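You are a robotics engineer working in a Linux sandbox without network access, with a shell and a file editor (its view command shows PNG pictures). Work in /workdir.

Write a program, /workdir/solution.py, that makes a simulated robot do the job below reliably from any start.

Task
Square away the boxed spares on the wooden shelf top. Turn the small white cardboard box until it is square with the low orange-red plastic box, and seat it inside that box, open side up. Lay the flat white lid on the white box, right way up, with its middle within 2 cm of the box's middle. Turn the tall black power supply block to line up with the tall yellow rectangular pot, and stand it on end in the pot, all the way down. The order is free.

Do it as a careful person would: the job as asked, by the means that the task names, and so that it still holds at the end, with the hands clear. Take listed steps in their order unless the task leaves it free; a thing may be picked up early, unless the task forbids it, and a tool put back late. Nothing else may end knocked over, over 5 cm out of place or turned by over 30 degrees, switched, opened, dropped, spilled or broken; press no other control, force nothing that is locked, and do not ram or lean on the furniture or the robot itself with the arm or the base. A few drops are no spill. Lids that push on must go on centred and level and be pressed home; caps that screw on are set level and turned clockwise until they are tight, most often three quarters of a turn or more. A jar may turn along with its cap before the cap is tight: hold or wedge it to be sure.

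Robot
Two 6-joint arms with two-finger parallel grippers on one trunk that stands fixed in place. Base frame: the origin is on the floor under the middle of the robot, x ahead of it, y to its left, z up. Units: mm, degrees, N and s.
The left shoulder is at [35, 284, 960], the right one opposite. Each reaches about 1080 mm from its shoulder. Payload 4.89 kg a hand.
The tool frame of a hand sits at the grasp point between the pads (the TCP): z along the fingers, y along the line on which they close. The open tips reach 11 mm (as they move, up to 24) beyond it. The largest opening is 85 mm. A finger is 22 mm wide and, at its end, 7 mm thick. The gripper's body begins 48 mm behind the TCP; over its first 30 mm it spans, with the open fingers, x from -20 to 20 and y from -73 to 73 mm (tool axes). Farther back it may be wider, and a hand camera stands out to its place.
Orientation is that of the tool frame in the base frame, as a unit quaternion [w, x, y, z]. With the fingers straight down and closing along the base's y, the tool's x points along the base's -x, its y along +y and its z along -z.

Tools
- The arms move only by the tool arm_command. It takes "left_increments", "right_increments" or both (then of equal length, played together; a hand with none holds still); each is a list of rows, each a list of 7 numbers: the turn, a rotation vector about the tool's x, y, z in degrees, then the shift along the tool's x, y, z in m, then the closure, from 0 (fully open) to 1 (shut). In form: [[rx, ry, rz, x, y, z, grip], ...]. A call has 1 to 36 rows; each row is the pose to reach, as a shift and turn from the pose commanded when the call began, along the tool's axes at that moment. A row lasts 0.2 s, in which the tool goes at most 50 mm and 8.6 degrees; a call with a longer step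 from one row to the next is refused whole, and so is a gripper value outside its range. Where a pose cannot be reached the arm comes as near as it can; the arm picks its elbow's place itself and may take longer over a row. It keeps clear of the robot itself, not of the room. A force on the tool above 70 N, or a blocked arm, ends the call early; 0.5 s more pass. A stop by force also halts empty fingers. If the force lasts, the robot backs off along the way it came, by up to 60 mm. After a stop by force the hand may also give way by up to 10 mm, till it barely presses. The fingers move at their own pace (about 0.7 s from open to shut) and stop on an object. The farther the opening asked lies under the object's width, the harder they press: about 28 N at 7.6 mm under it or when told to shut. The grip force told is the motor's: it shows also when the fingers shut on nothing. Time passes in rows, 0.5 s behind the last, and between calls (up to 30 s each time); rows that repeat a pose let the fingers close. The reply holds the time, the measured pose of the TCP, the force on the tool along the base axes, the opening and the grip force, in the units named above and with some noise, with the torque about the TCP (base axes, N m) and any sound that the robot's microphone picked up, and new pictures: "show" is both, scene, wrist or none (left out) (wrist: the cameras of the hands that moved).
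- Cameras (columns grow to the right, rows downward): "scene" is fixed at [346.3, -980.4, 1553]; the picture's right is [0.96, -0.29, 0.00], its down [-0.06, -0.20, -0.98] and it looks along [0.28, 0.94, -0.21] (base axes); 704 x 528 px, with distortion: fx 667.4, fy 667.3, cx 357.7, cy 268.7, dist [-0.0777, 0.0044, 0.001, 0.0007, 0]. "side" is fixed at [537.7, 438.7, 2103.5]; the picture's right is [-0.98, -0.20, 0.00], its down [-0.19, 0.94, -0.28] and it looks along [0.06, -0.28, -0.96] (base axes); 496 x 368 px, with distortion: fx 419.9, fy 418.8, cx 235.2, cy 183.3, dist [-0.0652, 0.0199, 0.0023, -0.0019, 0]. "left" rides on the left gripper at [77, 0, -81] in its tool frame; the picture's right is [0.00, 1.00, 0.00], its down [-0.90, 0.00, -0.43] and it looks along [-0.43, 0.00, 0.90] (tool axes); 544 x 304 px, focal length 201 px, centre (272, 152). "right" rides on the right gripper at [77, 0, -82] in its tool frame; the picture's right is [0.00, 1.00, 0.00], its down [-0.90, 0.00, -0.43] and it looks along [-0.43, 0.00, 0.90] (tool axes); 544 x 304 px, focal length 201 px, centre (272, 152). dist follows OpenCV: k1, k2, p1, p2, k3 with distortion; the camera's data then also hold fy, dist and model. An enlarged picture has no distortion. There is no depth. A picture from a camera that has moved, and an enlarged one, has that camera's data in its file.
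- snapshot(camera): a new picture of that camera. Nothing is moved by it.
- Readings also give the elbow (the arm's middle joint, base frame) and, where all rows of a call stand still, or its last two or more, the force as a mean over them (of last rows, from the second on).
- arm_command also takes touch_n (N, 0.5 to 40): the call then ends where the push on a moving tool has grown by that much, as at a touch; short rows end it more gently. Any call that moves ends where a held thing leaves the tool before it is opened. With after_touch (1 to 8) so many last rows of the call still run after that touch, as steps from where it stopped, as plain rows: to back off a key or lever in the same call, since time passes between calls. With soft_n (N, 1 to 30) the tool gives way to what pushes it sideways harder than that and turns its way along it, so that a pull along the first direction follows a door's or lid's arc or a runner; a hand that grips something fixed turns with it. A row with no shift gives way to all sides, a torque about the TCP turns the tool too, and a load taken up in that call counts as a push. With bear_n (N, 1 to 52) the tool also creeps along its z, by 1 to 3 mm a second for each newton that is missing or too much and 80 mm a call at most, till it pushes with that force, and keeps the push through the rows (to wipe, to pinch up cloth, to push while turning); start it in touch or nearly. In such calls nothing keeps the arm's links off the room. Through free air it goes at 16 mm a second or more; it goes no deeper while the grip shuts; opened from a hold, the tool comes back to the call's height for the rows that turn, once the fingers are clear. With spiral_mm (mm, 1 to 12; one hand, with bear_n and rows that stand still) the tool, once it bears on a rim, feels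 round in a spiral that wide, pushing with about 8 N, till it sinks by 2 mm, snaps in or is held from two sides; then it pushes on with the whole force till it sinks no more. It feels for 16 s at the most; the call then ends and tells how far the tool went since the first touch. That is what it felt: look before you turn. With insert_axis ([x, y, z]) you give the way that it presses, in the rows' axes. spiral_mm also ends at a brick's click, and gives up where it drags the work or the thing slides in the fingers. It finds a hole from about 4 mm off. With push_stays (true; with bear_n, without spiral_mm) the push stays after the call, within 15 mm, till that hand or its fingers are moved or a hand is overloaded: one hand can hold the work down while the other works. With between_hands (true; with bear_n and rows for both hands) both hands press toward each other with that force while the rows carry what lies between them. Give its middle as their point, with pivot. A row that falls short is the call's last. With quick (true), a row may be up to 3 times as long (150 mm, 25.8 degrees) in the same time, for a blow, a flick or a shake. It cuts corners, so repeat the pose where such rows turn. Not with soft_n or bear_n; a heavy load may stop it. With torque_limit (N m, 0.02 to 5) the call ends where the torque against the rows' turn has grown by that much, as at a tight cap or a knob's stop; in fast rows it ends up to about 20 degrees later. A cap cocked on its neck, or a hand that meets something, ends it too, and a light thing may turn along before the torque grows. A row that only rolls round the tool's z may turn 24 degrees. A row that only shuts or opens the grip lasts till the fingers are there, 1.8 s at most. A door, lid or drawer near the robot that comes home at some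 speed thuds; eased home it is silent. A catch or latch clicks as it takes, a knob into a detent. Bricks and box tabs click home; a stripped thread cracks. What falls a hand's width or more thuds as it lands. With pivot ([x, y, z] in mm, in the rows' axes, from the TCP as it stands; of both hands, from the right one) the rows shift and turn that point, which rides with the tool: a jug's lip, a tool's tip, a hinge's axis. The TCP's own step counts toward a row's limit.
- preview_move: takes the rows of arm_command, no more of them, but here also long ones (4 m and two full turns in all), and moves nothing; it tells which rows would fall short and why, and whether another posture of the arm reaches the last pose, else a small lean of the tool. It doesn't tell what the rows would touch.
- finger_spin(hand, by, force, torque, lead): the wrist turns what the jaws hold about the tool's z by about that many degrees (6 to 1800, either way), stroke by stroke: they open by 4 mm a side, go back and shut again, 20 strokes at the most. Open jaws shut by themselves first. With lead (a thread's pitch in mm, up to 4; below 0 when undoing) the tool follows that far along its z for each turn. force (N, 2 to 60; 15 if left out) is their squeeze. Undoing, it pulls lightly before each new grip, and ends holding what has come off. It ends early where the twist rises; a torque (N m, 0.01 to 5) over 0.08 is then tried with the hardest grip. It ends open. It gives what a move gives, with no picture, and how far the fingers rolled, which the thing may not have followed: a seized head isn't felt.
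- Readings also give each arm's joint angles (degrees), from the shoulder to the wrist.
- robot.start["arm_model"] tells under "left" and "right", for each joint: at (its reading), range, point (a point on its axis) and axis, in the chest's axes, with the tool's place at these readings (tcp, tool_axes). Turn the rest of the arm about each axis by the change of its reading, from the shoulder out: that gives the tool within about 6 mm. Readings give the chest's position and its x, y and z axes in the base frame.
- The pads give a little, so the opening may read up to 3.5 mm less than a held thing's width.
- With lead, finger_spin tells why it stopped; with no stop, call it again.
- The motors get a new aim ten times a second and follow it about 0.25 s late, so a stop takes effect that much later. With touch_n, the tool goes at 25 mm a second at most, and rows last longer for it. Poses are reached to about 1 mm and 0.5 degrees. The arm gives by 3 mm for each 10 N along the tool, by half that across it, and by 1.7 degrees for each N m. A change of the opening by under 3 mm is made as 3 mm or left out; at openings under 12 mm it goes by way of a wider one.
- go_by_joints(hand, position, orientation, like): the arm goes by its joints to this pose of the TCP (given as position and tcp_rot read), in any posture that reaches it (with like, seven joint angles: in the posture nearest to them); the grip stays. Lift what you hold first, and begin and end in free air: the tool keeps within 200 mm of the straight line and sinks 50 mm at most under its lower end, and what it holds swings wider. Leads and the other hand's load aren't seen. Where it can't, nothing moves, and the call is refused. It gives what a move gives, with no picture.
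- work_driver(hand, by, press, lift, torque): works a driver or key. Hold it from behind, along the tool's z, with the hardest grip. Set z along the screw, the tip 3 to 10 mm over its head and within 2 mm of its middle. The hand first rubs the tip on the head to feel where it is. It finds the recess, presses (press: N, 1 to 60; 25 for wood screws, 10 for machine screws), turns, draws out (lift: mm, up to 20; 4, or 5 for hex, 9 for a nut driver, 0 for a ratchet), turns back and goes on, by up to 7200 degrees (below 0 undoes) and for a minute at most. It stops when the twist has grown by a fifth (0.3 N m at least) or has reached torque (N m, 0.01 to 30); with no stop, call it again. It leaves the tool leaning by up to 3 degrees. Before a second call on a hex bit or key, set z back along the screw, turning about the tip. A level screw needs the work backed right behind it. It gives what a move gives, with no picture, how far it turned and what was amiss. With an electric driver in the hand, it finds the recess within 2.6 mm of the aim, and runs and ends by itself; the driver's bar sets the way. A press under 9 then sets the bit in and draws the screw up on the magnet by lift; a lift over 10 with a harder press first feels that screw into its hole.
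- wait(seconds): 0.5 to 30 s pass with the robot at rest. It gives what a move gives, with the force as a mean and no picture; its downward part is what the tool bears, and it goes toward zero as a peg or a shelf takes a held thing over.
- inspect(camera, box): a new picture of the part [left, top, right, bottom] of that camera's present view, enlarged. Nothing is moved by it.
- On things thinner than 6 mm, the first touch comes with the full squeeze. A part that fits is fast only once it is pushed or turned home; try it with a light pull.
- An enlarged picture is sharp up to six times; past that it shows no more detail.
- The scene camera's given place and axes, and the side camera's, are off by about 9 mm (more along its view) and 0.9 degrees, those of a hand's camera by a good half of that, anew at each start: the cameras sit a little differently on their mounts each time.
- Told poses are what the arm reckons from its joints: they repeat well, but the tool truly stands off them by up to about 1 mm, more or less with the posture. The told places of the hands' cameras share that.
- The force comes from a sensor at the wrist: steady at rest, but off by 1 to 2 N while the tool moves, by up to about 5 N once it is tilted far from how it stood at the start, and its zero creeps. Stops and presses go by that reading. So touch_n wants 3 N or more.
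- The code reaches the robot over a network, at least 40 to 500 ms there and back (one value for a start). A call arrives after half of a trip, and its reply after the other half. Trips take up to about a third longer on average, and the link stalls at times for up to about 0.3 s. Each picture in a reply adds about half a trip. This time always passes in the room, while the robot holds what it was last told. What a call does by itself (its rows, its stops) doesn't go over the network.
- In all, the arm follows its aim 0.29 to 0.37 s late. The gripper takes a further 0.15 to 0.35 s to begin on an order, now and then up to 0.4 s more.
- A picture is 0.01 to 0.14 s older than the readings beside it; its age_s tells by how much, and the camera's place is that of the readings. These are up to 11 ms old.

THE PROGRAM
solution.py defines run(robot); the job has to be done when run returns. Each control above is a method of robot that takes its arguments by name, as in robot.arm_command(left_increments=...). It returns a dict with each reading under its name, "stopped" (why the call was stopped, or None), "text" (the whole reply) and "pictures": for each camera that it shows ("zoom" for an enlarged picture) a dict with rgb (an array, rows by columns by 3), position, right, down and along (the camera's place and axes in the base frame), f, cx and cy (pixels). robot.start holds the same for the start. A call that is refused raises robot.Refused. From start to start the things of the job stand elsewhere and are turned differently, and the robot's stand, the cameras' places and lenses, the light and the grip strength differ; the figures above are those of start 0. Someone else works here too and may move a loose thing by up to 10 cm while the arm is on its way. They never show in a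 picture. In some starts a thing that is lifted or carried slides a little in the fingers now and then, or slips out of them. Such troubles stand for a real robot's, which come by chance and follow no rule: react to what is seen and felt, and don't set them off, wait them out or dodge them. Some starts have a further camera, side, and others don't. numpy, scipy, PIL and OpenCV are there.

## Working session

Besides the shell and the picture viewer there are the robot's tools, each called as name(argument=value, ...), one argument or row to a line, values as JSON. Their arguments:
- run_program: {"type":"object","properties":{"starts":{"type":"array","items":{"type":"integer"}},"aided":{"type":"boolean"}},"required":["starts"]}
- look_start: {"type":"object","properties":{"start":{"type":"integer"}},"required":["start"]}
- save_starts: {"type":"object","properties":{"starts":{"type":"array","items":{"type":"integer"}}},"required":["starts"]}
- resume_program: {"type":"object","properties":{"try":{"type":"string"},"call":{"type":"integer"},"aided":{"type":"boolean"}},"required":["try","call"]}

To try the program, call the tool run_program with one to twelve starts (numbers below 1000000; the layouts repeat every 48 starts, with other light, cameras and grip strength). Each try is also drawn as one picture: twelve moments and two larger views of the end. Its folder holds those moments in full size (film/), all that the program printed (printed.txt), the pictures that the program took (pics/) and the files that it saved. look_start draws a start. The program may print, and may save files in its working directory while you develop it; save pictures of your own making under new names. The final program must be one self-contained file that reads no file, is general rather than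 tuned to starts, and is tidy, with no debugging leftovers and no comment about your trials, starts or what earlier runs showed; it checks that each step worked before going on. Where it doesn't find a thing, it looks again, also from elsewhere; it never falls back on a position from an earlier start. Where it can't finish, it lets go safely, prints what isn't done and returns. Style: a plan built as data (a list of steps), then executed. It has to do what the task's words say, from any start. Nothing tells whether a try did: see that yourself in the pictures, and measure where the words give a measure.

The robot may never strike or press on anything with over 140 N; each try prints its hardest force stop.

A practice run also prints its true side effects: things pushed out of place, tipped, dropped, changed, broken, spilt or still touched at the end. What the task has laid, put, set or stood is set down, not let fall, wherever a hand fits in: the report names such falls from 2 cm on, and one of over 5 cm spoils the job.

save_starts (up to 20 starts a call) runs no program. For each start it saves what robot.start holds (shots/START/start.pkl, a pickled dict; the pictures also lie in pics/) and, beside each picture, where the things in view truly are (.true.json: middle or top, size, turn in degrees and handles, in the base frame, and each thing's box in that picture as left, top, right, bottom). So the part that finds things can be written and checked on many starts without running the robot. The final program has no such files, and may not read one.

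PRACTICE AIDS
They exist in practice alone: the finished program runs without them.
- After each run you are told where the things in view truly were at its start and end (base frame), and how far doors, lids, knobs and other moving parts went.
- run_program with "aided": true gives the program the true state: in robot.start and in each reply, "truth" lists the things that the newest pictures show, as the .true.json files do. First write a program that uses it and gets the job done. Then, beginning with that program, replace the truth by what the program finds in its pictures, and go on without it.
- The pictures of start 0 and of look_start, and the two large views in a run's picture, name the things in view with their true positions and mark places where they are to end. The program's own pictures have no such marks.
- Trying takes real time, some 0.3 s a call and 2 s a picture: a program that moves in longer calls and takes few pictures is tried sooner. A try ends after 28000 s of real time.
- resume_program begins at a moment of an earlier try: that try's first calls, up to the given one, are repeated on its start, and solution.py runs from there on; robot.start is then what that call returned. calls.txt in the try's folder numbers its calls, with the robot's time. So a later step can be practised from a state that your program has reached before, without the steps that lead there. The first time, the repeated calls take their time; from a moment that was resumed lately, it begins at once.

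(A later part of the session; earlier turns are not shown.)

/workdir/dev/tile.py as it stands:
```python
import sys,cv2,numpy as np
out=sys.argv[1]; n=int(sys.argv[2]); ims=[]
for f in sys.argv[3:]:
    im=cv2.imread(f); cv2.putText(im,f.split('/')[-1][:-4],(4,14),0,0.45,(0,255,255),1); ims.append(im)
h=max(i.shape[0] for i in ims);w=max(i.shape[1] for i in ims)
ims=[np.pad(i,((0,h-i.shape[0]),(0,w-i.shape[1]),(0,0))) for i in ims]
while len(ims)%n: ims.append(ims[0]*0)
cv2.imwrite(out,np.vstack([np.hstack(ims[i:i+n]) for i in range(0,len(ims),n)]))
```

View /workdir/dev/t.png

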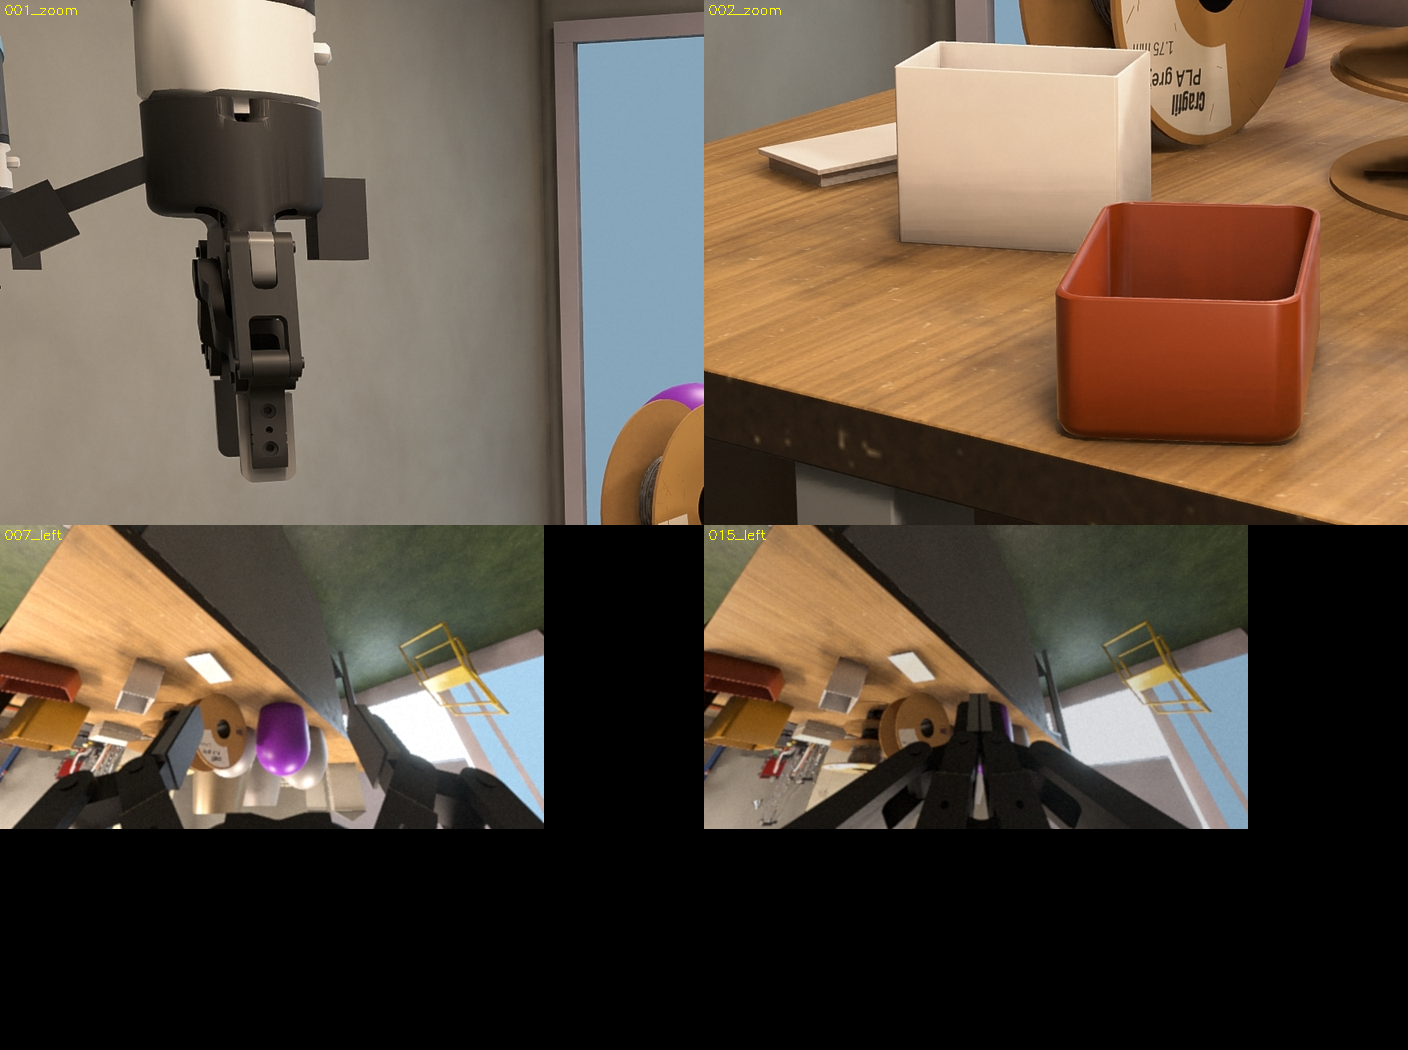

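```bash
cd /workdir; mkdir -p dev/src; cat > dev/src/00_head.py <<'E'
"""Square away the boxed spares: block into the pot, white box into the red box, lid on top.

Lengths are in mm and angles in degrees. A pose is a 4x4 matrix in the base frame. A thing's frame
lies in the middle of its underside, with x along its longer level side and z up.
"""
import itertools
from dataclasses import dataclass, field

import cv2
import numpy as np
from scipy import ndimage
from scipy.spatial.transform import Rotation

HANDS = ("left", "right")
UP = np.array([0.0, 0.0, 1.0])


E
cat > dev/src/10_geom.py <<'E'
# ---------------------------------------------------------------- geometry

def pose(position=(0, 0, 0), rotation=None):
    matrix = np.eye(4)
    matrix[:3, 3] = position
    if rotation is not None:
        matrix[:3, :3] = rotation
    return matrix


def turn(vector):
    """The rotation matrix of a rotation vector in degrees."""
    return Rotation.from_rotvec(np.asarray(vector, float), degrees=True).as_matrix()


def turn_vector(rotation):
    return Rotation.from_matrix(rotation).as_rotvec(degrees=True)


def upright(x, y, z, yaw):
    return pose((x, y, z), turn(UP * yaw))


def shifted(frame, shift):
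    return pose(shift) @ frame


def inverse(frame):
    return pose(-frame[:3, :3].T @ frame[:3, 3], frame[:3, :3].T)


def place(frame, points):
    return np.asarray(points, float) @ frame[:3, :3].T + frame[:3, 3]


def yaw_of(frame):
    return np.degrees(np.arctan2(frame[1, 0], frame[0, 0]))


def tilt_of(frame):
    return np.degrees(np.arccos(np.clip(frame[2, 2], -1, 1)))


def wrap(angle, period=360):
    return (angle + period / 2) % period - period / 2


def apart(a, b):
    """The distance and the angle between two poses."""
    return np.linalg.norm(a[:3, 3] - b[:3, 3]), np.linalg.norm(turn_vector(a[:3, :3].T @ b[:3, :3]))


def line(a, b, step=20.0, step_turn=5.0):
    """Poses along the straight way from a to b, both included."""
    distance, angle = apart(a, b)
    share = np.linspace(0, 1, 1 + max(1, int(np.ceil(max(distance / step, angle / step_turn)))))[:, None]
    poses = np.tile(np.eye(4), (len(share), 1, 1))
    poses[:, :3, :3] = a[:3, :3] @ turn(share * turn_vector(a[:3, :3].T @ b[:3, :3]))
    poses[:, :3, 3] = a[:3, 3] + share * (b[:3, 3] - a[:3, 3])
    return poses


def tool_pose(position, heading, tilt):
    """A tool with level jaws whose fingers lean by tilt from straight down toward heading."""
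    return pose(position, turn(UP * heading) @ turn((0, 180 - tilt, 0)))


def box_distance(points, frame, size):
    """The distance of points from a box that stands on frame; below 0 inside it."""
    half = np.asarray(size) / 2
    excess = np.abs((points - frame[:3, 3]) @ frame[:3, :3] - UP * half) - half
    return np.linalg.norm(np.maximum(excess, 0), axis=-1) + np.minimum(excess.max(axis=-1), 0)


def dot(a, b):
    return (a * b).sum(axis=-1)


E
cat > dev/src/20_arm.py <<'E'
# ---------------------------------------------------------------- the arms

MOVING_JOINTS = [0, 1, 3, 4, 5, 6]
JOINT_MARGINS = np.array([5, 5, 14, 5, 5, 6])
WRIST_BEND_LIMIT = 72


def tip_reach(opening):
    """How far the finger tips reach beyond the TCP at this opening."""
    return np.sqrt(57.2 ** 2 - (opening / 2 - 5.1) ** 2) - 32.3


def hand_spheres(opening):
    """Spheres (x, y, z, radius) round the fingers and round the rest of the hand, in the tool frame."""
    tip, half = tip_reach(opening), opening / 2
    fingers = [(x, side * (half + out), tip - back, radius)
               for side in (-1, 1) for x in (-6, 6)
               for out, back, radius in ((4, 5, 5), (6, 16, 7), (7, 29, 8))]
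    knuckles = [(x, side * y, z, 12) for side in (-1, 1) for x in (-8, 8)
                for y, z in ((half + 14, tip - 50), (half / 2 + 37, -62), (45, -80), (28, -62))]
    body = [(-8, 0, -61, 13), (8, 0, -61, 13), (0, 0, -105, 42), (0, 0, -135, 42), (0, 0, -170, 42),
            (-42, 0, -87, 19), (83, 0, -93, 20), (55, 0, -106, 12)]
    return np.array(fingers, float), np.array(knuckles + body, float)


class Arm:
    """Kinematics of one arm, elbow up, from the model that the robot gives."""

    def __init__(self, start, hand):
        model = start["arm_model"][hand]
        chest = pose(start["chest position"], np.array(start["chest axes"]).T)
        self.at = np.array(model["at"])[MOVING_JOINTS]
        limits = np.array(model["range"])[MOVING_JOINTS]
        self.low, self.high = limits[:, 0] + JOINT_MARGINS, limits[:, 1] - JOINT_MARGINS
        self.points = place(chest, model["point"])[MOVING_JOINTS]
        axes = np.array(model["axis"])[MOVING_JOINTS] @ chest[:3, :3].T
        self.axes = axes / np.linalg.norm(axes, axis=1, keepdims=True)
        tool_axes = Rotation.from_matrix(np.array(model["tool_axes"]).T).as_matrix()
        self.tool = chest @ pose(model["tcp"], tool_axes)

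        self.base, shoulder, elbow, wrist, bend = self.points[:5]
        normal, tool_z = self.axes[1], self.tool[:3, 2]
        self.hand_length = (self.tool[:3, 3] - bend) @ tool_z
        centre = self.tool[:3, 3] - self.hand_length * tool_z
        self.offset = (centre - self.base) @ normal
        self.wrist_length = np.linalg.norm(centre - bend)
        self.upper = np.linalg.norm(np.cross(elbow - shoulder, normal))
        self.fore = np.linalg.norm(np.cross(wrist - elbow, normal))
        senses = [UP, normal, normal, normal, centre - bend, tool_z]
        self.signs = np.sign(dot(self.axes, np.array(senses)))
        self.zero = self._angles(self.tool[None])[0]

        inboard = (wrist - elbow) @ normal * normal
        self.links = [(1, shoulder, elbow - (elbow - shoulder) @ normal * normal, 60, 3),
                      (1, shoulder + (elbow - shoulder) @ normal * normal, elbow, 62, 7),
                      (2, elbow + inboard, wrist, 50, 9), (3, wrist, bend, 48, 3),
                      (4, bend, centre, 48, 3), (4, centre - 15 * tool_z, centre + 45 * tool_z, 46, 2)]

    def _angles(self, tools):
        """The turn of each joint, about its geometric sense, for tool poses; NaN where out of reach."""
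        tool_x, tool_z = tools[:, :3, 0], tools[:, :3, 2]
        centre = tools[:, :3, 3] - self.hand_length * tool_z - self.base
        with np.errstate(invalid="ignore", divide="ignore"):
            swing = np.arctan2(centre[:, 1], centre[:, 0]) - np.arcsin(self.offset / np.hypot(*centre.T[:2]))
            outward = np.stack([np.cos(swing), np.sin(swing), 0 * swing], axis=1)
            normal = np.cross(UP, outward)
            link = np.cross(tool_z, normal)
            link /= np.linalg.norm(link, axis=1, keepdims=True)
            wrist = centre - self.wrist_length * link
            out, up = dot(wrist, outward), wrist[:, 2]
            elbow = np.arccos((out ** 2 + up ** 2 - self.upper ** 2 - self.fore ** 2) / (2 * self.upper * self.fore))
            shoulder = np.arctan2(out, up) - np.arctan2(self.fore * np.sin(elbow),
                                                        self.upper + self.fore * np.cos(elbow))
            pitch = np.arctan2(dot(link, outward), link[:, 2]) - shoulder - elbow
            bend = np.arcsin(dot(tool_z, normal))
            roll = np.arctan2(dot(np.cross(tool_x, link), tool_z), -dot(tool_x, link))
        return np.degrees(np.stack([swing, shoulder, elbow, pitch, bend, roll], axis=1))

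    def joints(self, tools):
        """Joint angles for tool poses; NaN in the rows that the arm cannot take."""
        angles = self._angles(np.reshape(tools, (-1, 4, 4)))
        middle = (self.low + self.high) / 2
        joints = middle + wrap(self.at + self.signs * (angles - self.zero) - middle)
        good = ((joints >= self.low) & (joints <= self.high)).all(axis=1) & (abs(angles[:, 4]) < WRIST_BEND_LIMIT)
        joints[~good] = np.nan
        return joints

    def frames(self, joints):
        """How each link is displaced from the model's posture, for rows of joint angles."""
        joints = np.atleast_2d(joints)
        total, frames = np.eye(4), []
        for point, axis, change in zip(self.points, self.axes, (joints - self.at).T):
            step = np.tile(np.eye(4), (len(joints), 1, 1))
            step[:, :3, :3] = turn(change[:, None] * axis)
            step[:, :3, 3] = point - step[:, :3, :3] @ point
            total = total @ step
            frames.append(total)
        return frames

    def tools(self, joints):
        return self.frames(joints)[-1] @ self.tool

    def link_spheres(self, joints):
        """Spheres (posture, sphere, xyzr) round the arm's links."""
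        frames = self.frames(joints)
        return np.concatenate([carried(frames[link], np.c_[np.linspace(a, b, count), np.full(count, radius)])
                               for link, a, b, radius, count in self.links], axis=1)


def carried(frames, spheres):
    """Spheres given in a frame's own axes, at each of the frames."""
    centres = spheres[:, :3] @ frames[:, :3, :3].transpose(0, 2, 1) + frames[:, None, :3, 3]
    return np.concatenate([centres, np.broadcast_to(spheres[:, 3:], centres.shape[:2] + (1,))], axis=2)


E
cat > dev/build.sh <<'E'
#!/bin/bash
cd /workdir; cat dev/src/*.py > dev/lib.py
E
chmod +x dev/build.sh; dev/build.sh; cat > dev/common.py <<'E'
import json,glob,pickle,sys
sys.path.insert(0,'/workdir/dev')
from lib import *
NAMES={'small box':'box','orange case':'tray','small box lid':'lid','spare power supply':'block','yellow case':'pot'}
def conv(things):
    T={}
    for t in things:
        n=NAMES.get(t['name'])
        if not n: continue
        c=t.get('centre',t.get('top')); z=t['foot_top_z'][0] if 'foot_top_z' in t else c[2]-4
        T[n]=upright(c[0],c[1],z,t['yaw']+(90 if n in('block','pot') else 0))
    return T
def load(s):
    d=pickle.load(open(f'/workdir/shots/{s}/start.pkl','rb')); T={}
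    for f in glob.glob(f'/workdir/shots/{s}/pics/*.true.json'): T.update(conv(json.load(open(f))['things']))
    return d,T
E
cat > dev/t_ik.py <<'E'
from common import *
d,T=load(2)
for h in HANDS:
    A=Arm(d,h); print(A.hand_length,A.offset,A.wrist_length,A.upper,A.fore,A.signs)
    rng=np.random.default_rng(0)
    q=A.at+rng.uniform(-40,40,(1000,6)); t=A.tools(q); q2=A.joints(t)
    print(np.nanmax(abs(q-q2),axis=0),np.isnan(q2[:,0]).mean())
A=Arm(d,'left'); R=Rotation.from_quat([0.275,0.001,0.961,0.0],scalar_first=True).as_matrix()
print(A.joints(pose([392.4,569.6,1341.8],R)))
# feasibility by reach only
for s in range(36):
    d,T=load(s); arms={h:Arm(d,h) for h in HANDS}; o=f'{s:2d}'
    for n,tg,gz,dz,lift,tmax in (('block','pot',175,4,145,85),('box','tray',70,4,65,60),('lid','tray',22,81,25,45)):
        if tg not in T: o+=' |?'; continue
        res=[]
        for h,A in arms.items():
            best=None
            for t in sorted(range(-85,tmax+1,5),key=abs):
                ok1=ok2=False
                for f in (0,180):
                    G=tool_pose((0,0,gz),f,t)
                    ok1|=np.isfinite(A.joints([T[n]@G,shifted(T[n]@G,UP*30)])).all()
                    ok2|=np.isfinite(A.joints([shifted(T[tg]@G,UP*dz),shifted(T[tg]@G,UP*(dz+lift))])).all()
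                if ok1 and ok2: best=t;break
            res.append(f'{h[0]}:{best}')
        o+=f' | {n} '+' '.join(res)
    print(o)
E
python3 dev/t_ik.py
```

```text
242.07573251330408 -133.98115256299985 100.04469668827706 424.98376468979933 392.03504101899364 [-1.  1.  1. -1.  1. -1.]
[147.67100882  88.63065974  47.61629807 119.90890747 104.48340849
 161.37411222] 0.071
242.04933003030888 133.99144423205686 100.01966524804294 424.9799061080293 392.0043680950103 [ 1.  1.  1. -1. -1.  1.]
[114.67935348  31.06674879  19.71762018  40.958048   100.83795332
  94.23338573] 0.061
[[-68.04982808 -31.03612709  90.26308188  72.29439226  60.59146289
  -64.75287248]]
 0 |? | box l:0 r:-50 | lid l:0 r:None
 1 | block l:None r:None | box l:-30 r:-25 | lid l:-15 r:-45
 2 | block l:None r:50 | box l:0 r:None | lid l:0 r:None
 3 | block l:None r:80 | box l:-10 r:55 | lid l:-5 r:-50
 4 | block l:None r:None | box l:None r:-35 | lid l:None r:-60
 5 | block l:None r:80 | box l:-40 r:-45 | lid l:-35 r:-45
 6 | block l:None r:80 | box l:-10 r:-40 | lid l:-10 r:-40
 7 | block l:None r:None | box l:-15 r:-40 | lid l:-15 r:-35
 8 | block l:None r:None | box l:-35 r:-15 | lid l:-30 r:-45
 9 | block l:None r:80 | box l:-10 r:None | lid l:-5 r:-40
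10 | block l:None r:-50 | box l:-15 r:-20 | lid l:-10 r:-20
11 |? | box l:None r:0 | lid l:None r:0
12 | block l:None r:-15 | box l:None r:0 | lid l:None r:0
13 | block l:None r:-70 | box l:0 r:-65 | lid l:0 r:None
14 | block l:None r:None | box l:-10 r:None | lid l:-10 r:None
15 | block l:None r:None | box l:-5 r:-25 | lid l:0 r:None
16 | block l:None r:80 | box l:-15 r:None | lid l:-15 r:40
17 | block l:None r:80 | box l:-10 r:20 | lid l:-10 r:-20
18 | block l:70 r:65 | box l:0 r:35 | lid l:0 r:None
19 | block l:None r:65 | box l:0 r:-45 | lid l:0 r:-45
20 | block l:None r:None | box l:-5 r:-25 | lid l:-5 r:None
21 | block l:None r:None | box l:0 r:-5 | lid l:0 r:-30
22 | block l:None r:-70 | box l:10 r:None | lid l:5 r:-35
23 | block l:None r:80 | box l:-15 r:-25 | lid l:-10 r:-45
24 | block l:None r:None | box l:-45 r:-60 | lid l:-40 r:-55
25 | block l:None r:None | box l:-10 r:-10 | lid l:-5 r:-25
26 | block l:None r:None | box l:-15 r:None | lid l:-15 r:None
27 | block l:None r:-55 | box l:-20 r:-25 | lid l:-20 r:-25
28 | block l:None r:None | box l:None r:-30 | lid l:None r:-35
29 | block l:None r:-70 | box l:-20 r:None | lid l:-15 r:None
30 | block l:None r:-30 | box l:35 r:45 | lid l:-35 r:None
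31 | block l:None r:-10 | box l:None r:0 | lid l:None r:0
32 | block l:None r:-15 | box l:None r:0 | lid l:None r:0
33 | block l:None r:None | box l:-15 r:-35 | lid l:-10 r:-30
34 | block l:None r:80 | box l:-20 r:20 | lid l:-15 r:35
35 | block l:None r:None | box l:-70 r:-25 | lid l:-65 r:-15
```

```bash
cd /workdir; cat > dev/t_ik2.py <<'E'
from common import *
d,T=load(2)
for h in HANDS:
    A=Arm(d,h)
    rng=np.random.default_rng(0)
    q=A.at+rng.uniform(-30,30,(1000,6)); t=A.tools(q); q2=A.joints(t); ok=np.isfinite(q2[:,0])
    print(np.percentile(abs(q-q2)[ok],[50,90],axis=0).round(2), abs(A.tools(q2[ok])-t[ok]).max())
def proj(p,X):
    D=np.asarray(X)-p['position']; x=D@p['right']/(D@p['along']); y=D@p['down']/(D@p['along'])
    k1,k2,p1,p2,k3=p.get('dist',[0]*5); r=x*x+y*y; k=1+k1*r+k2*r*r
    return np.stack([(x*k+2*p1*x*y+p2*(r+2*x*x))*p['f']+p['cx'],(y*k+p1*(r+2*y*y)+2*p2*x*y)*p.get('fy',p['f'])+p['cy']],-1)
ims=[]
for s in (7,3):
    d,T=load(s); p=d['pictures']['scene']; im=cv2.resize(p['rgb'],None,fx=3,fy=3,interpolation=cv2.INTER_CUBIC)
    for n,(a,b,c) in dict(pot=(120,100,120),block=(90,50,195)).items():
        for z in (0,c):
            uv=proj(p,place(T[n],[(a/2,b/2,z),(-a/2,b/2,z),(-a/2,-b/2,z),(a/2,-b/2,z)]))*3
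            cv2.polylines(im,[uv.astype(np.int32)],True,(0,255,0),1)
    c=(proj(p,T['pot'][:3,3]+UP*90)*3).astype(int)
    ims.append(im[c[1]-380:c[1]+320,c[0]-450:c[0]+250])
cv2.imwrite('dev/t.png',np.hstack(ims)[...,::-1])
E
python3 dev/t_ik2.py
```

```text
[[ 0.    0.    0.    0.    0.    0.  ]
 [67.31 15.44  4.1  11.74 17.87 62.49]] 0.06628054132028183
[[0.   0.   0.   0.   0.   0.  ]
 [0.01 0.   0.01 0.01 0.   0.01]] 0.06842632650773339
```

View /workdir/dev/t.png

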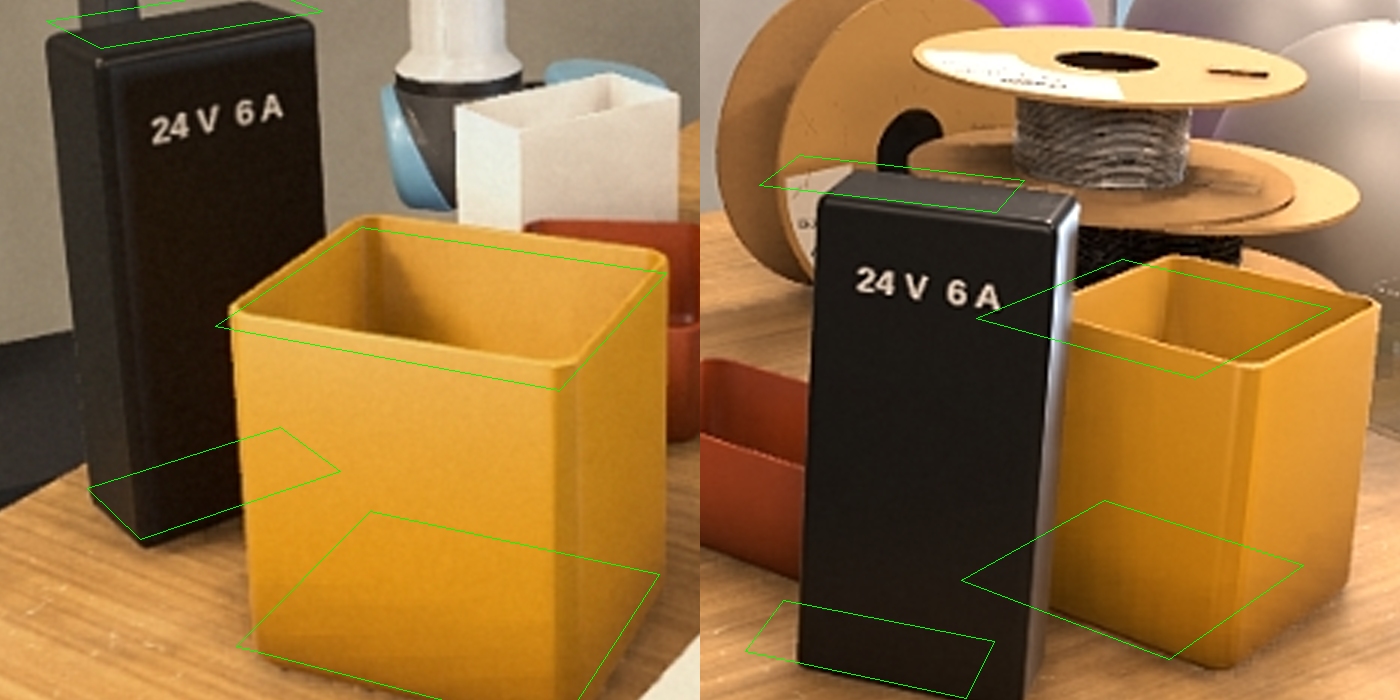

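```bash
cd /workdir; cat > dev/src/05_things.py <<'E'
@dataclass(frozen=True)
class Kind:
    name: str
    size: tuple
    colour: str
    corner: float = 0.0
    floor: float = 0.0


KINDS = {
    "tray": Kind("orange-red box", (130, 90, 55), "red", corner=9, floor=4),
    "pot": Kind("yellow pot", (120, 100, 125), "yellow", corner=9, floor=4),
    "block": Kind("power supply", (90, 50, 195), "black", corner=4),
    "box": Kind("white box", (108, 60, 85), "white"),
    "lid": Kind("white lid", (108, 60, 11), "white"),
}
SHELF_HEIGHT = 1100.0
FULL_OPENING = 85.0


E
cat > dev/src/30_room.py <<'E'
# ---------------------------------------------------------------- what is in the way

CLUTTER_HEIGHT = 205
CELL = 10.0
GRID_ORIGIN = np.array([100.0, -1200.0])
GRID_SHAPE = (130, 240)
MAST = np.array([(-20, 0, z, 50) for z in range(900, 1750, 70)], float)


class Room:
    """The shelf top, the things of the job and the clutter, as the robot believes them to be."""

    def __init__(self):
        self.top = SHELF_HEIGHT
        self.things = {}
        self.clutter = None

    def set_clutter(self, heights):
        """Take a grid of heights over the shelf top as the clutter."""
        levels = (np.arange(45) + 0.5) * CELL
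        self.clutter = ndimage.distance_transform_edt(levels > heights[..., None], sampling=CELL) - CELL / 2

    def clutter_gaps(self, spheres):
        if self.clutter is None:
            return spheres[..., 2] - self.top - CLUTTER_HEIGHT - spheres[..., 3]
        index = (spheres[..., :3] - [*GRID_ORIGIN, self.top + CELL / 2]) / CELL
        distance = ndimage.map_coordinates(self.clutter, np.moveaxis(index, -1, 0), order=1, mode="nearest")
        return distance - spheres[..., 3]

    def thing_gaps(self, spheres, skip=()):
        gaps = np.full(spheres.shape[:-1], np.inf)
        for name, frame in self.things.items():
            if name not in skip:
                gaps = np.minimum(gaps, box_distance(spheres[..., :3], frame, KINDS[name].size) - spheres[..., 3])
        return gaps

    def top_gaps(self, spheres):
        return spheres[..., 2] - self.top - spheres[..., 3]

    def gaps(self, spheres, skip=()):
        return np.minimum.reduce([self.thing_gaps(spheres, skip), self.top_gaps(spheres), self.clutter_gaps(spheres)])

    def arm_gaps(self, arm, joints):
        """For each posture, the gap between the room and those links that reach out over the shelf."""
        links = arm.link_spheres(joints)
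        reaching = np.linalg.norm(links[..., :2] - arm.base[:2], axis=-1) > 300
        return np.where(reaching, self.gaps(links), np.inf).min(axis=1)


def whole_arm(arm, joints, opening=FULL_OPENING):
    """Spheres (posture, sphere, xyzr) round the links, the hand and the fingers."""
    hand = carried(arm.tools(joints), np.vstack(hand_spheres(opening)))
    return np.concatenate([arm.link_spheres(joints), hand], axis=1)


def sphere_gaps(spheres, others):
    """For each posture, the least gap between its spheres and a fixed set of others."""
    flat = spheres.reshape(-1, 4)
    gaps = cdist(flat[:, :3], others[:, :3]) - flat[:, 3:] - others[:, 3]
    return gaps.reshape(len(spheres), -1).min(axis=1)


def free_gaps(room, arm, joints, others):
    """For each posture of an arm with an empty hand, its gap to the room and to the rest of the robot."""
    links = arm.link_spheres(joints)
    hand = carried(arm.tools(joints), np.vstack(hand_spheres(FULL_OPENING)))
    own = np.linalg.norm(hand[:, :, None, :3] - links[:, None, :15, :3], axis=-1) \
        - hand[:, :, None, 3] - links[:, None, :15, 3]
    return np.minimum.reduce([room.arm_gaps(arm, joints), room.gaps(hand).min(axis=1), own.min(axis=(1, 2)),
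                              sphere_gaps(np.concatenate([links, hand], axis=1), others) - 10])


def joint_line(a, b, step=3.0):
    return np.linspace(a, b, 2 + int(np.abs(b - a).max() / step))


def free_path(room, arm, start, goal, others, margin=30):
    """Postures that take an empty hand from start to goal clear of everything, or None."""
    ends = free_gaps(room, arm, np.array([start, goal]), others)

    def clear(path):
        travelled = np.r_[0, np.cumsum(np.linalg.norm(np.diff(arm.tools(path)[:, :3, 3], axis=0), axis=1))]
        needed = np.minimum.reduce([ends[0] - 2 + 0.15 * travelled, ends[1] - 2 + 0.15 * (travelled[-1] - travelled),
                                    np.full(len(path), margin)])
        return (free_gaps(room, arm, path, others) >= needed).all()

    def length(stops):
        return np.abs(np.diff(stops, axis=0)).max(axis=1).sum()

    if clear(joint_line(start, goal)):
        return joint_line(start, goal)
    random = np.random.default_rng(0)
    routes = []
    for _ in range(250):
        fold = np.array([random.normal(0, 12), -random.uniform(0, 45), random.normal(5, 20), random.normal(0, 20), 0, 0])
        shares = [(random.uniform(0, 1),), (0, 1), (0, random.uniform(0.5, 1))][random.integers(3)]
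        vias = [np.clip(start + share * (goal - start) + fold, arm.low, arm.high) for share in shares]
        routes.append([start, *vias, goal])
    for stops in sorted(routes, key=length):
        path = np.vstack([joint_line(a, b) for a, b in zip(stops, stops[1:])])
        if clear(path):
            return path
    return None


E
sed -i 's/^from scipy.spatial.transform import Rotation/from scipy.spatial.distance import cdist\nfrom scipy.spatial.transform import Rotation/' dev/src/00_head.py
cat > dev/src/40_motion.py <<'E'
# ---------------------------------------------------------------- moving

class Trouble(Exception):
    """A step did not go as planned; the state has to be looked at anew."""


class Body:
    """The robot's controls, in terms of poses in the base frame."""

    def __init__(self, robot, room):
        self.robot, self.room = robot, room
        self.arms = {hand: Arm(robot.start, hand) for hand in HANDS}
        self.readings = dict(robot.start)
        self.asked_opening = dict.fromkeys(HANDS, FULL_OPENING)

    def tool(self, hand):
        rotation = Rotation.from_quat(self.readings[f"{hand}_tcp_rot"], scalar_first=True)
        return pose(self.readings[f"{hand}_position"], rotation.as_matrix())

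    def joints(self, hand):
        return np.array(self.readings[f"{hand}_joint angles"])[MOVING_JOINTS]

    def opening(self, hand):
        return self.readings[f"{hand}_gripper_width"]

    def force(self, hand):
        return np.array(self.readings[f"{hand}_force"])

    def spheres(self, hand):
        return whole_arm(self.arms[hand], self.joints(hand), self.opening(hand))[0]

    def rest_of_robot(self, hand):
        return np.vstack([self.spheres(other_hand(hand)), MAST])

    def command(self, hand, poses, **options):
        """Play one call's rows; returns why it was stopped, or None."""
        back = inverse(self.tool(hand))
        grip = float(np.clip(1 - self.asked_opening[hand] / FULL_OPENING, 0, 1))
        rows = [[*turn_vector(step[:3, :3]).tolist(), *(step[:3, 3] / 1000).tolist(), grip] for step in back @ poses]
        reply = self.robot.arm_command(**{f"{hand}_increments": rows}, **options)
        self.readings.update(reply)
        return reply["stopped"]

    def follow(self, hand, poses, pace=40.0, **options):
        """Go through poses at up to pace mm a row, easing in and out; returns why it was stopped, or None."""
        rows = paced([self.tool(hand), *poses], pace)
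        for first in range(0, len(rows), 36):
            stopped = self.command(hand, rows[first:first + 36], **options)
            if stopped:
                return stopped
        return None

    def go(self, hand, poses, pace=40.0, **options):
        """Follow poses through free air to their end, or raise Trouble."""
        stopped = self.follow(hand, poses, pace, **options)
        distance, angle = apart(self.tool(hand), poses[-1])
        if stopped or distance > 8 or angle > 3:
            raise Trouble(f"the {hand} hand did not get there: {stopped or 'it fell short'}")

    def travel(self, hand, goal):
        """Take an empty hand to the posture goal."""
        arm, start = self.arms[hand], self.joints(hand)
        if np.abs(goal - start).max() < 0.3:
            return
        path = free_path(self.room, arm, start, goal, self.rest_of_robot(hand))
        if path is None:
            raise Trouble(f"no free way for the {hand} hand")
        self.go(hand, arm.tools(path[1:]))

    def set_jaws(self, hand, opening):
        self.asked_opening[hand] = opening
        self.command(hand, self.tool(hand)[None])

    def settle(self):
        self.readings.update(self.robot.wait(seconds=0.5))


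def other_hand(hand):
    return HANDS[1 - HANDS.index(hand)]


def paced(poses, pace):
    """Resample a path into rows that speed up to pace mm (or a sixth as many degrees) and slow down again."""
    poses = np.array(poses)
    spans = [max(distance, 6 * angle, 1e-6) for distance, angle in map(apart, poses, poses[1:])]
    marks = np.r_[0, np.cumsum(spans)]
    for count in itertools.count(1):
        steps = np.minimum(1, np.minimum(np.arange(1, count + 1), np.arange(count, 0, -1)) / 3) * pace
        if steps.sum() >= marks[-1]:
            break
    at = np.minimum(np.cumsum(steps) * marks[-1] / steps.sum(), marks[-1])
    rows = np.tile(np.eye(4), (count, 1, 1))
    rows[:, :3, :3] = Slerp(marks, Rotation.from_matrix(poses[:, :3, :3]))(at).as_matrix()
    rows[:, :3, 3] = np.stack([np.interp(at, marks, poses[:, axis, 3]) for axis in range(3)], axis=1)
    return rows


E
sed -i 's/import Rotation$/import Rotation, Slerp/' dev/src/00_head.py
dev/build.sh
cat > dev/t_view.py <<'E'
from common import *
import time
# which camera poses are reachable round the work area?
d,T=load(1); A=Arm(d,'right')
p=d['pictures']['right']; R=Rotation.from_quat(d['right_tcp_rot'],scalar_first=True).as_matrix()
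mount=inverse(pose(d['right_position'],R))@pose(p['position'],np.c_[p['right'],p['down'],p['along']])
print(mount.round(3))
c=np.mean([t[:3,3] for t in T.values()],axis=0)+UP*50; print(c)
for h in HANDS:
  A=Arm(d,h); b=np.degrees(np.arctan2(*(c-A.base)[1::-1]))
  for dist in (400,480):
    for lean in (0,15,30,45):
        o=''
        for az in (-60,-30,0,30,60):
            rolls=range(-180,180,30)
            P=np.array([pose(c,turn(UP*(b+az))@turn((0,180-lean,0))@turn(UP*r)@mount[:3,:3].T@mount[:3,:3]@np.array([[0,-1,0],[1,0,0],[0,0,1]])@turn((-8,0,0)))@pose(-dist*(turn((8,0,0))@UP))@inverse(mount) for r in rolls])
            ok=np.isfinite(A.joints(P)[:,0]); o+=''.join('#' if k else '.' for k in ok)+'  '
        print(h,dist,lean,o)
E
python3 dev/t_view.py
```

```text
[[-0.0000e+00 -9.0300e-01 -4.3000e-01  7.7662e+01]
 [ 1.0000e+00 -1.0000e-03  0.0000e+00 -4.8000e-02]
 [-1.0000e-03 -4.3000e-01  9.0300e-01 -8.0845e+01]
 [ 0.0000e+00  0.0000e+00  0.0000e+00  1.0000e+00]]
[ 719.6  101.  1150. ]
left 400 0 ............  ............  ............  ............  ............  
left 400 15 .........##.  #........###  ###.......##  #.##.......#  .#.#........  
left 400 30 #.......#.##  ###....#####  #####...####  #.####...###  ##.##.......  
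left 400 45 #......##.##  ##########.#  ############  #.##########  ##.###.....#  
left 480 0 ............  ............  ............  ............  ............  
left 480 15 ............  ...........#  ##.........#  ............  ............  
left 480 30 ..........#.  ##......##.#  ####....####  #.###.....##  .#.#........  
left 480 45 ........####  ##########.#  ############  #.##########  ##.##.......  
right 400 0 ............  ............  ............  ............  ............  
right 400 15 ............  ............  ##.........#  .#..........  ............  
right 400 30 .........#.#  ###......##.  ####.....###  #####......#  .###........  
right 400 45 #.......##.#  #####.#####.  .###########  #######..###  .##.#.......  
right 480 0 ............  ............  ............  ............  ............  
right 480 15 ............  ............  ............  ............  ............  
right 480 30 ............  ##.......##.  ####......##  ####.......#  ............  
right 480 45 ........##.#  ####...####.  ############  ######....##  .##.........  
```

```bash
cd /workdir; cat > dev/src/45_views.py <<'E'
# ---------------------------------------------------------------- where to look from

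AIM_ABOVE_AXIS = 9
HAND_CAMERA = pose((77, 0, -81), turn((0, -25.5, 0)) @ turn(UP * 90))


def parking(arm):
    """A posture with the hand drawn in, out of the other arm's way."""
    side = np.sign(arm.base[1])
    return arm.joints(tool_pose(arm.base + (270, side * 60, 470), side * 15, 0))[0]


def viewpoint(room, arm, target, others, wish, present):
    """The free posture whose camera looks at target most nearly as wished, or None.

    wish holds the distance, the lean of the view from straight down, its bearing from the line between
    the arm's base and the target, and the camera's roll.
    """
    grid = np.array(list(itertools.product(wish[0] * np.array([0.85, 1, 1.2, 1.5]), (10, 20, 30, 40, 50, 60),
                                           range(-80, 81, 20), range(-120, 121, 30))))
    distance, lean, bearing, roll = grid.T
    heading = bearing + np.degrees(np.arctan2(*(target - arm.base)[1::-1]))
    sight = turn(np.outer(heading, UP)) @ turn(np.outer(180 - lean, (0, 1, 0))) @ turn(np.outer(roll + 90, UP))
    cameras = np.tile(np.eye(4), (len(grid), 1, 1))
    cameras[:, :3, :3] = sight @ turn((-AIM_ABOVE_AXIS, 0, 0))
    cameras[:, :3, 3] = target - distance[:, None] * sight[:, :, 2]
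    joints = arm.joints(cameras @ inverse(HAND_CAMERA))
    cost = (((grid - wish) / (wish[0] / 5, 12, 25, 45)) ** 2).sum(axis=1) + np.abs(joints - present).max(axis=1) / 150
    order = np.argsort(cost)[:np.isfinite(cost).sum()]
    for batch in np.array_split(order, 1 + len(order) // 60):
        free = batch[free_gaps(room, arm, joints[batch], others) > 30] if len(batch) else batch
        if len(free):
            return joints[free[0]]
    return None


E
dev/build.sh
cat > solution.py <<'E'
import sys,pickle; sys.path.insert(0,'/workdir/dev')
from common import *
def run(robot):
    room=Room(); body=Body(robot,room); T=conv(robot.start['truth'])
    c=(np.max([t[:3,3] for t in T.values()],0)+np.min([t[:3,3] for t in T.values()],0))/2+UP*50
    views=[]
    def keep(cam,p): views.append(dict(camera=cam,picture=p,joints={h:body.joints(h) for h in HANDS}))
    for cam,p in robot.start['pictures'].items(): keep(cam,p)
    for h in HANDS: body.travel(h,parking(body.arms[h]))
    for h in HANDS:
        s=1 if h=='left' else -1
        for wish in ((430,35,30*s,50*s),(430,25,0,0),(430,35,-30*s,-50*s)):
            q=viewpoint(room,body.arms[h],c,body.rest_of_robot(h),wish,body.joints(h))
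            print(h,wish,q)
            if q is None: continue
            try: body.travel(h,q)
            except Trouble as e: print(e,body.readings['text']); continue
            r=robot.snapshot(camera=h); keep(h,r['pictures'][h]); T.update(conv(r['truth']))
            r=robot.inspect(camera=h,box=[122,36,422,204]); keep(h,r['pictures']['zoom'])
        body.travel(h,parking(body.arms[h]))
    pickle.dump(dict(start=robot.start,views=views,T=T,T_end=conv(r['truth'])),open('survey.pkl','wb'))
E
```

```text
(no output)
```

run_program(
  starts=[1,12],
  aided=true,
)

```text
start 1: the program ran to its end; ended at 40 s after 22 calls; force stops 0; side effects: none; picture: runs/004_start1/film.png
truly, at the start (base frame, mm): small box middle [617.0, 187.0, 1142.0], turned -15.0 degrees; orange case top [735.0, 101.0, 1104.0], turned 64.0 degrees; small box lid middle [590.0, 379.0, 1105.0], turned 15.0 degrees; spare power supply middle [768.0, -134.0, 1197.0], turned -161.0 degrees; yellow case top [888.0, -28.0, 1104.0], turned 132.0 degrees
truly, at the end (base frame, mm): small box middle [617.0, 187.0, 1142.0], turned -15.0 degrees; orange case top [735.0, 101.0, 1104.0], turned 64.0 degrees; small box lid middle [590.0, 379.0, 1105.0], turned 15.0 degrees; spare power supply middle [768.0, -134.0, 1197.0], turned -161.0 degrees; yellow case top [888.0, -28.0, 1104.0], turned 132.0 degrees
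left (430, 35, 30, 50) [ 31.94248813  10.47336013  48.09659628  80.37179501 117.19326435
 -31.95793332]
left (430, 25, 0, 0) [ 16.28469059  25.07530803  23.40591387  64.97570407  96.11629627
 -36.11347011]
left (430, 35, -30, -50) [-14.36684431  12.64193616  40.05853874  56.85132205  55.88621152
  -1.85286116]
right (430, 35, -30, -50) [ 48.57060112  23.26700789  38.79942232  90.17691184 123.62754653
 -62.66613883]
right (430, 25, 0, 0) [ 31.31339092  27.79502367  19.20328553  73.3728146   94.95915029
 -35.58591424]
right (430, 35, 30, 50) [ 3.60258955 24.89891974 31.05650305 65.28417607 48.10474925 32.50848343]

start 12: the program ran to its end; ended at 45 s after 22 calls; force stops 0; side effects: none; picture: runs/004_start12/film.png
truly, at the start (base frame, mm): small box middle [513.0, -318.0, 1142.0], turned -108.0 degrees; orange case top [565.0, -531.0, 1104.0], turned -14.0 degrees; small box lid middle [690.0, -182.0, 1105.0], turned -30.0 degrees; spare power supply middle [419.0, -715.0, 1197.0], turned -18.0 degrees; yellow case top [546.0, -675.0, 1104.0], turned -6.0 degrees; plastic box middle [565.0, -531.0, 1127.0], turned -14.0 degrees
truly, at the end (base frame, mm): small box middle [513.0, -318.0, 1142.0], turned -108.0 degrees; orange case top [565.0, -531.0, 1104.0], turned -14.0 degrees; small box lid middle [690.0, -182.0, 1105.0], turned -30.0 degrees; spare power supply middle [419.0, -715.0, 1197.0], turned -18.0 degrees; yellow case top [546.0, -675.0, 1104.0], turned -6.0 degrees; plastic box middle [565.0, -531.0, 1127.0], turned -14.0 degrees; storage pot middle [546.0, -675.0, 1165.0], turned -6.0 degrees
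left (430, 35, 30, 50) [ 57.45544628  21.96860312  47.70939768 111.76528821 102.31311649
 -61.16080116]
left (430, 25, 0, 0) [ 53.5938224   28.93006386  30.42197131  95.56146364  94.20282361
 -34.46951698]
left (430, 35, -30, -50) [37.80447142 30.07302506 29.25438277 91.41135443 60.09537473 70.19644073]
right (430, 35, -30, -50) [  4.07389015  -7.16704882  54.97702202  60.53536227 112.47487907
 -31.40318622]
right (430, 25, 0, 0) [-28.24178052  -9.06074031  50.05011537  53.26991968  84.34885525
 -24.35302693]
right (430, 35, 30, 50) [-54.24769662  -2.96530011  44.0796988   33.76588421  65.34646332
 -16.35651175]
```

```bash
cd /workdir; sed -i 's/(120, 100, 125)/(120, 100, 130)/' dev/src/05_things.py; dev/build.sh; sed -i '/print(h,wish,q)/d' solution.py; P=runs/004_start1/pics; python3 dev/tile.py dev/t.png 3 $(ls $P/0*_left.png $P/0*_right.png | grep -v 000_) $P/*zoom.png
```

```text
(no output)
```

View /workdir/dev/t.png

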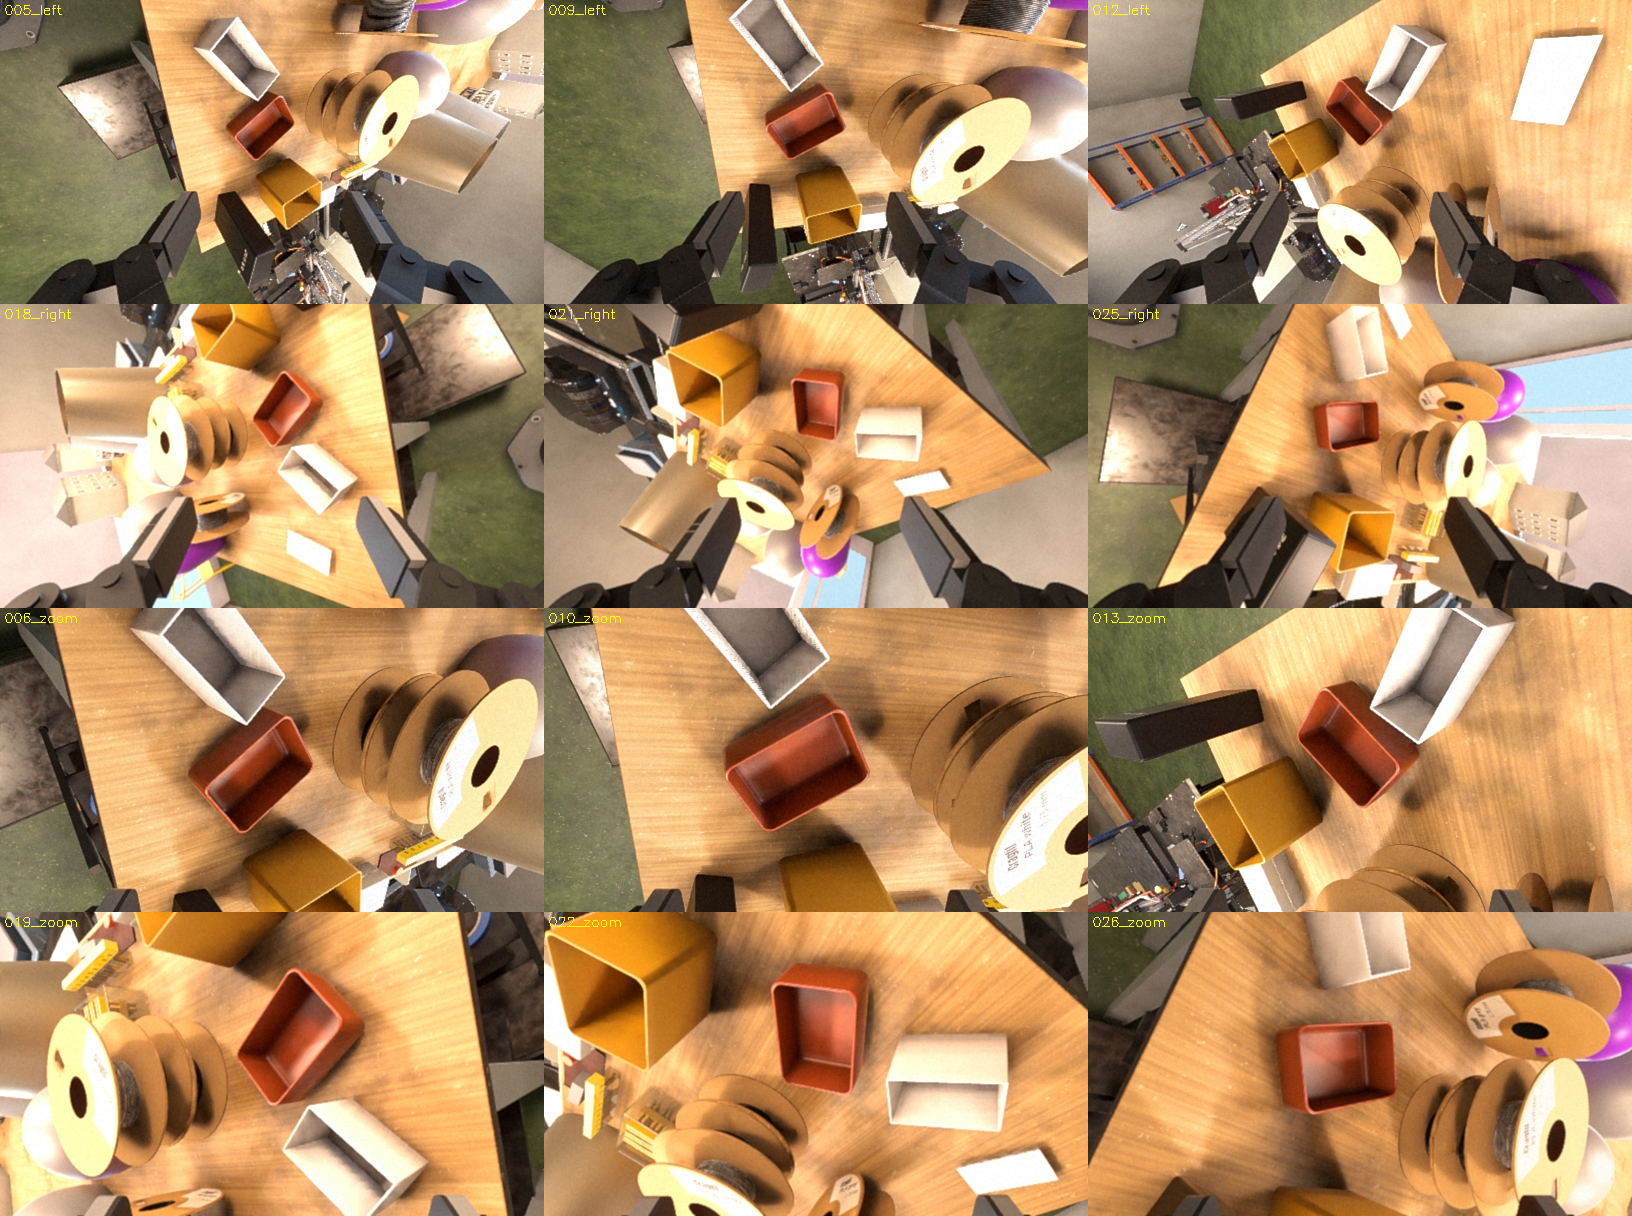

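```bash
cd /workdir; cat > solution.py <<'E'
import sys,pickle; sys.path.insert(0,'/workdir/dev')
from common import *
def run(robot):
    room=Room(); body=Body(robot,room); T=conv(robot.start['truth'])
    c=(np.max([t[:3,3] for t in T.values()],0)+np.min([t[:3,3] for t in T.values()],0))/2+UP*50
    views=[]; zooms=[]
    def keep(cam,p,L=views): L.append(dict(camera=cam,picture=p,joints={h:body.joints(h) for h in HANDS}))
    for cam,p in robot.start['pictures'].items(): keep(cam,p)
    for h in HANDS: body.travel(h,parking(body.arms[h]))
    def zoom(cam,p,n):
        a,b,cc=KINDS[n].size
        X=place(T[n],[(i*a/2,j*b/2,k*cc) for i in(-1,1) for j in(-1,1) for k in(0,1)])-p['position']
        z=X@p['along']
        if z.min()<30: return
        uv=np.c_[X@p['right']/z*p['f']+p['cx'],X@p['down']/z*p['f']+p['cy']]
        H,W=p['rgb'].shape[:2]; lo=uv.min(0)-12; hi=uv.max(0)+12
        if (lo<0).any() or hi[0]>W or hi[1]>H: return
        r=robot.inspect(camera=cam,box=[int(x) for x in (*lo,*hi)]); keep(cam,r['pictures']['zoom'],zooms); zooms[-1]['thing']=n
    for h in HANDS:
        s=1 if h=='left' else -1
        for i,wish in enumerate(((500,40,50*s,-20*s),(470,30,10*s,-70*s),(450,35,-30*s,-80*s))):
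            q=viewpoint(room,body.arms[h],c,body.rest_of_robot(h),wish,body.joints(h))
            if q is None: print('none'); continue
            try: body.travel(h,q)
            except Trouble as e: print(e,body.readings['text']); continue
            r=robot.snapshot(camera=h); keep(h,r['pictures'][h]); T.update(conv(r['truth']))
            for n in (('lid','box'),('tray',),('pot','block'))[(i+(h=='right'))%3]:
                if n in T: zoom(h,r['pictures'][h],n)
        body.travel(h,parking(body.arms[h]))
    pickle.dump(dict(start=robot.start,views=views,zooms=zooms,T=T,T_end=conv(r['truth'])),open('survey.pkl','wb'))
E
```

```text
(no output)
```

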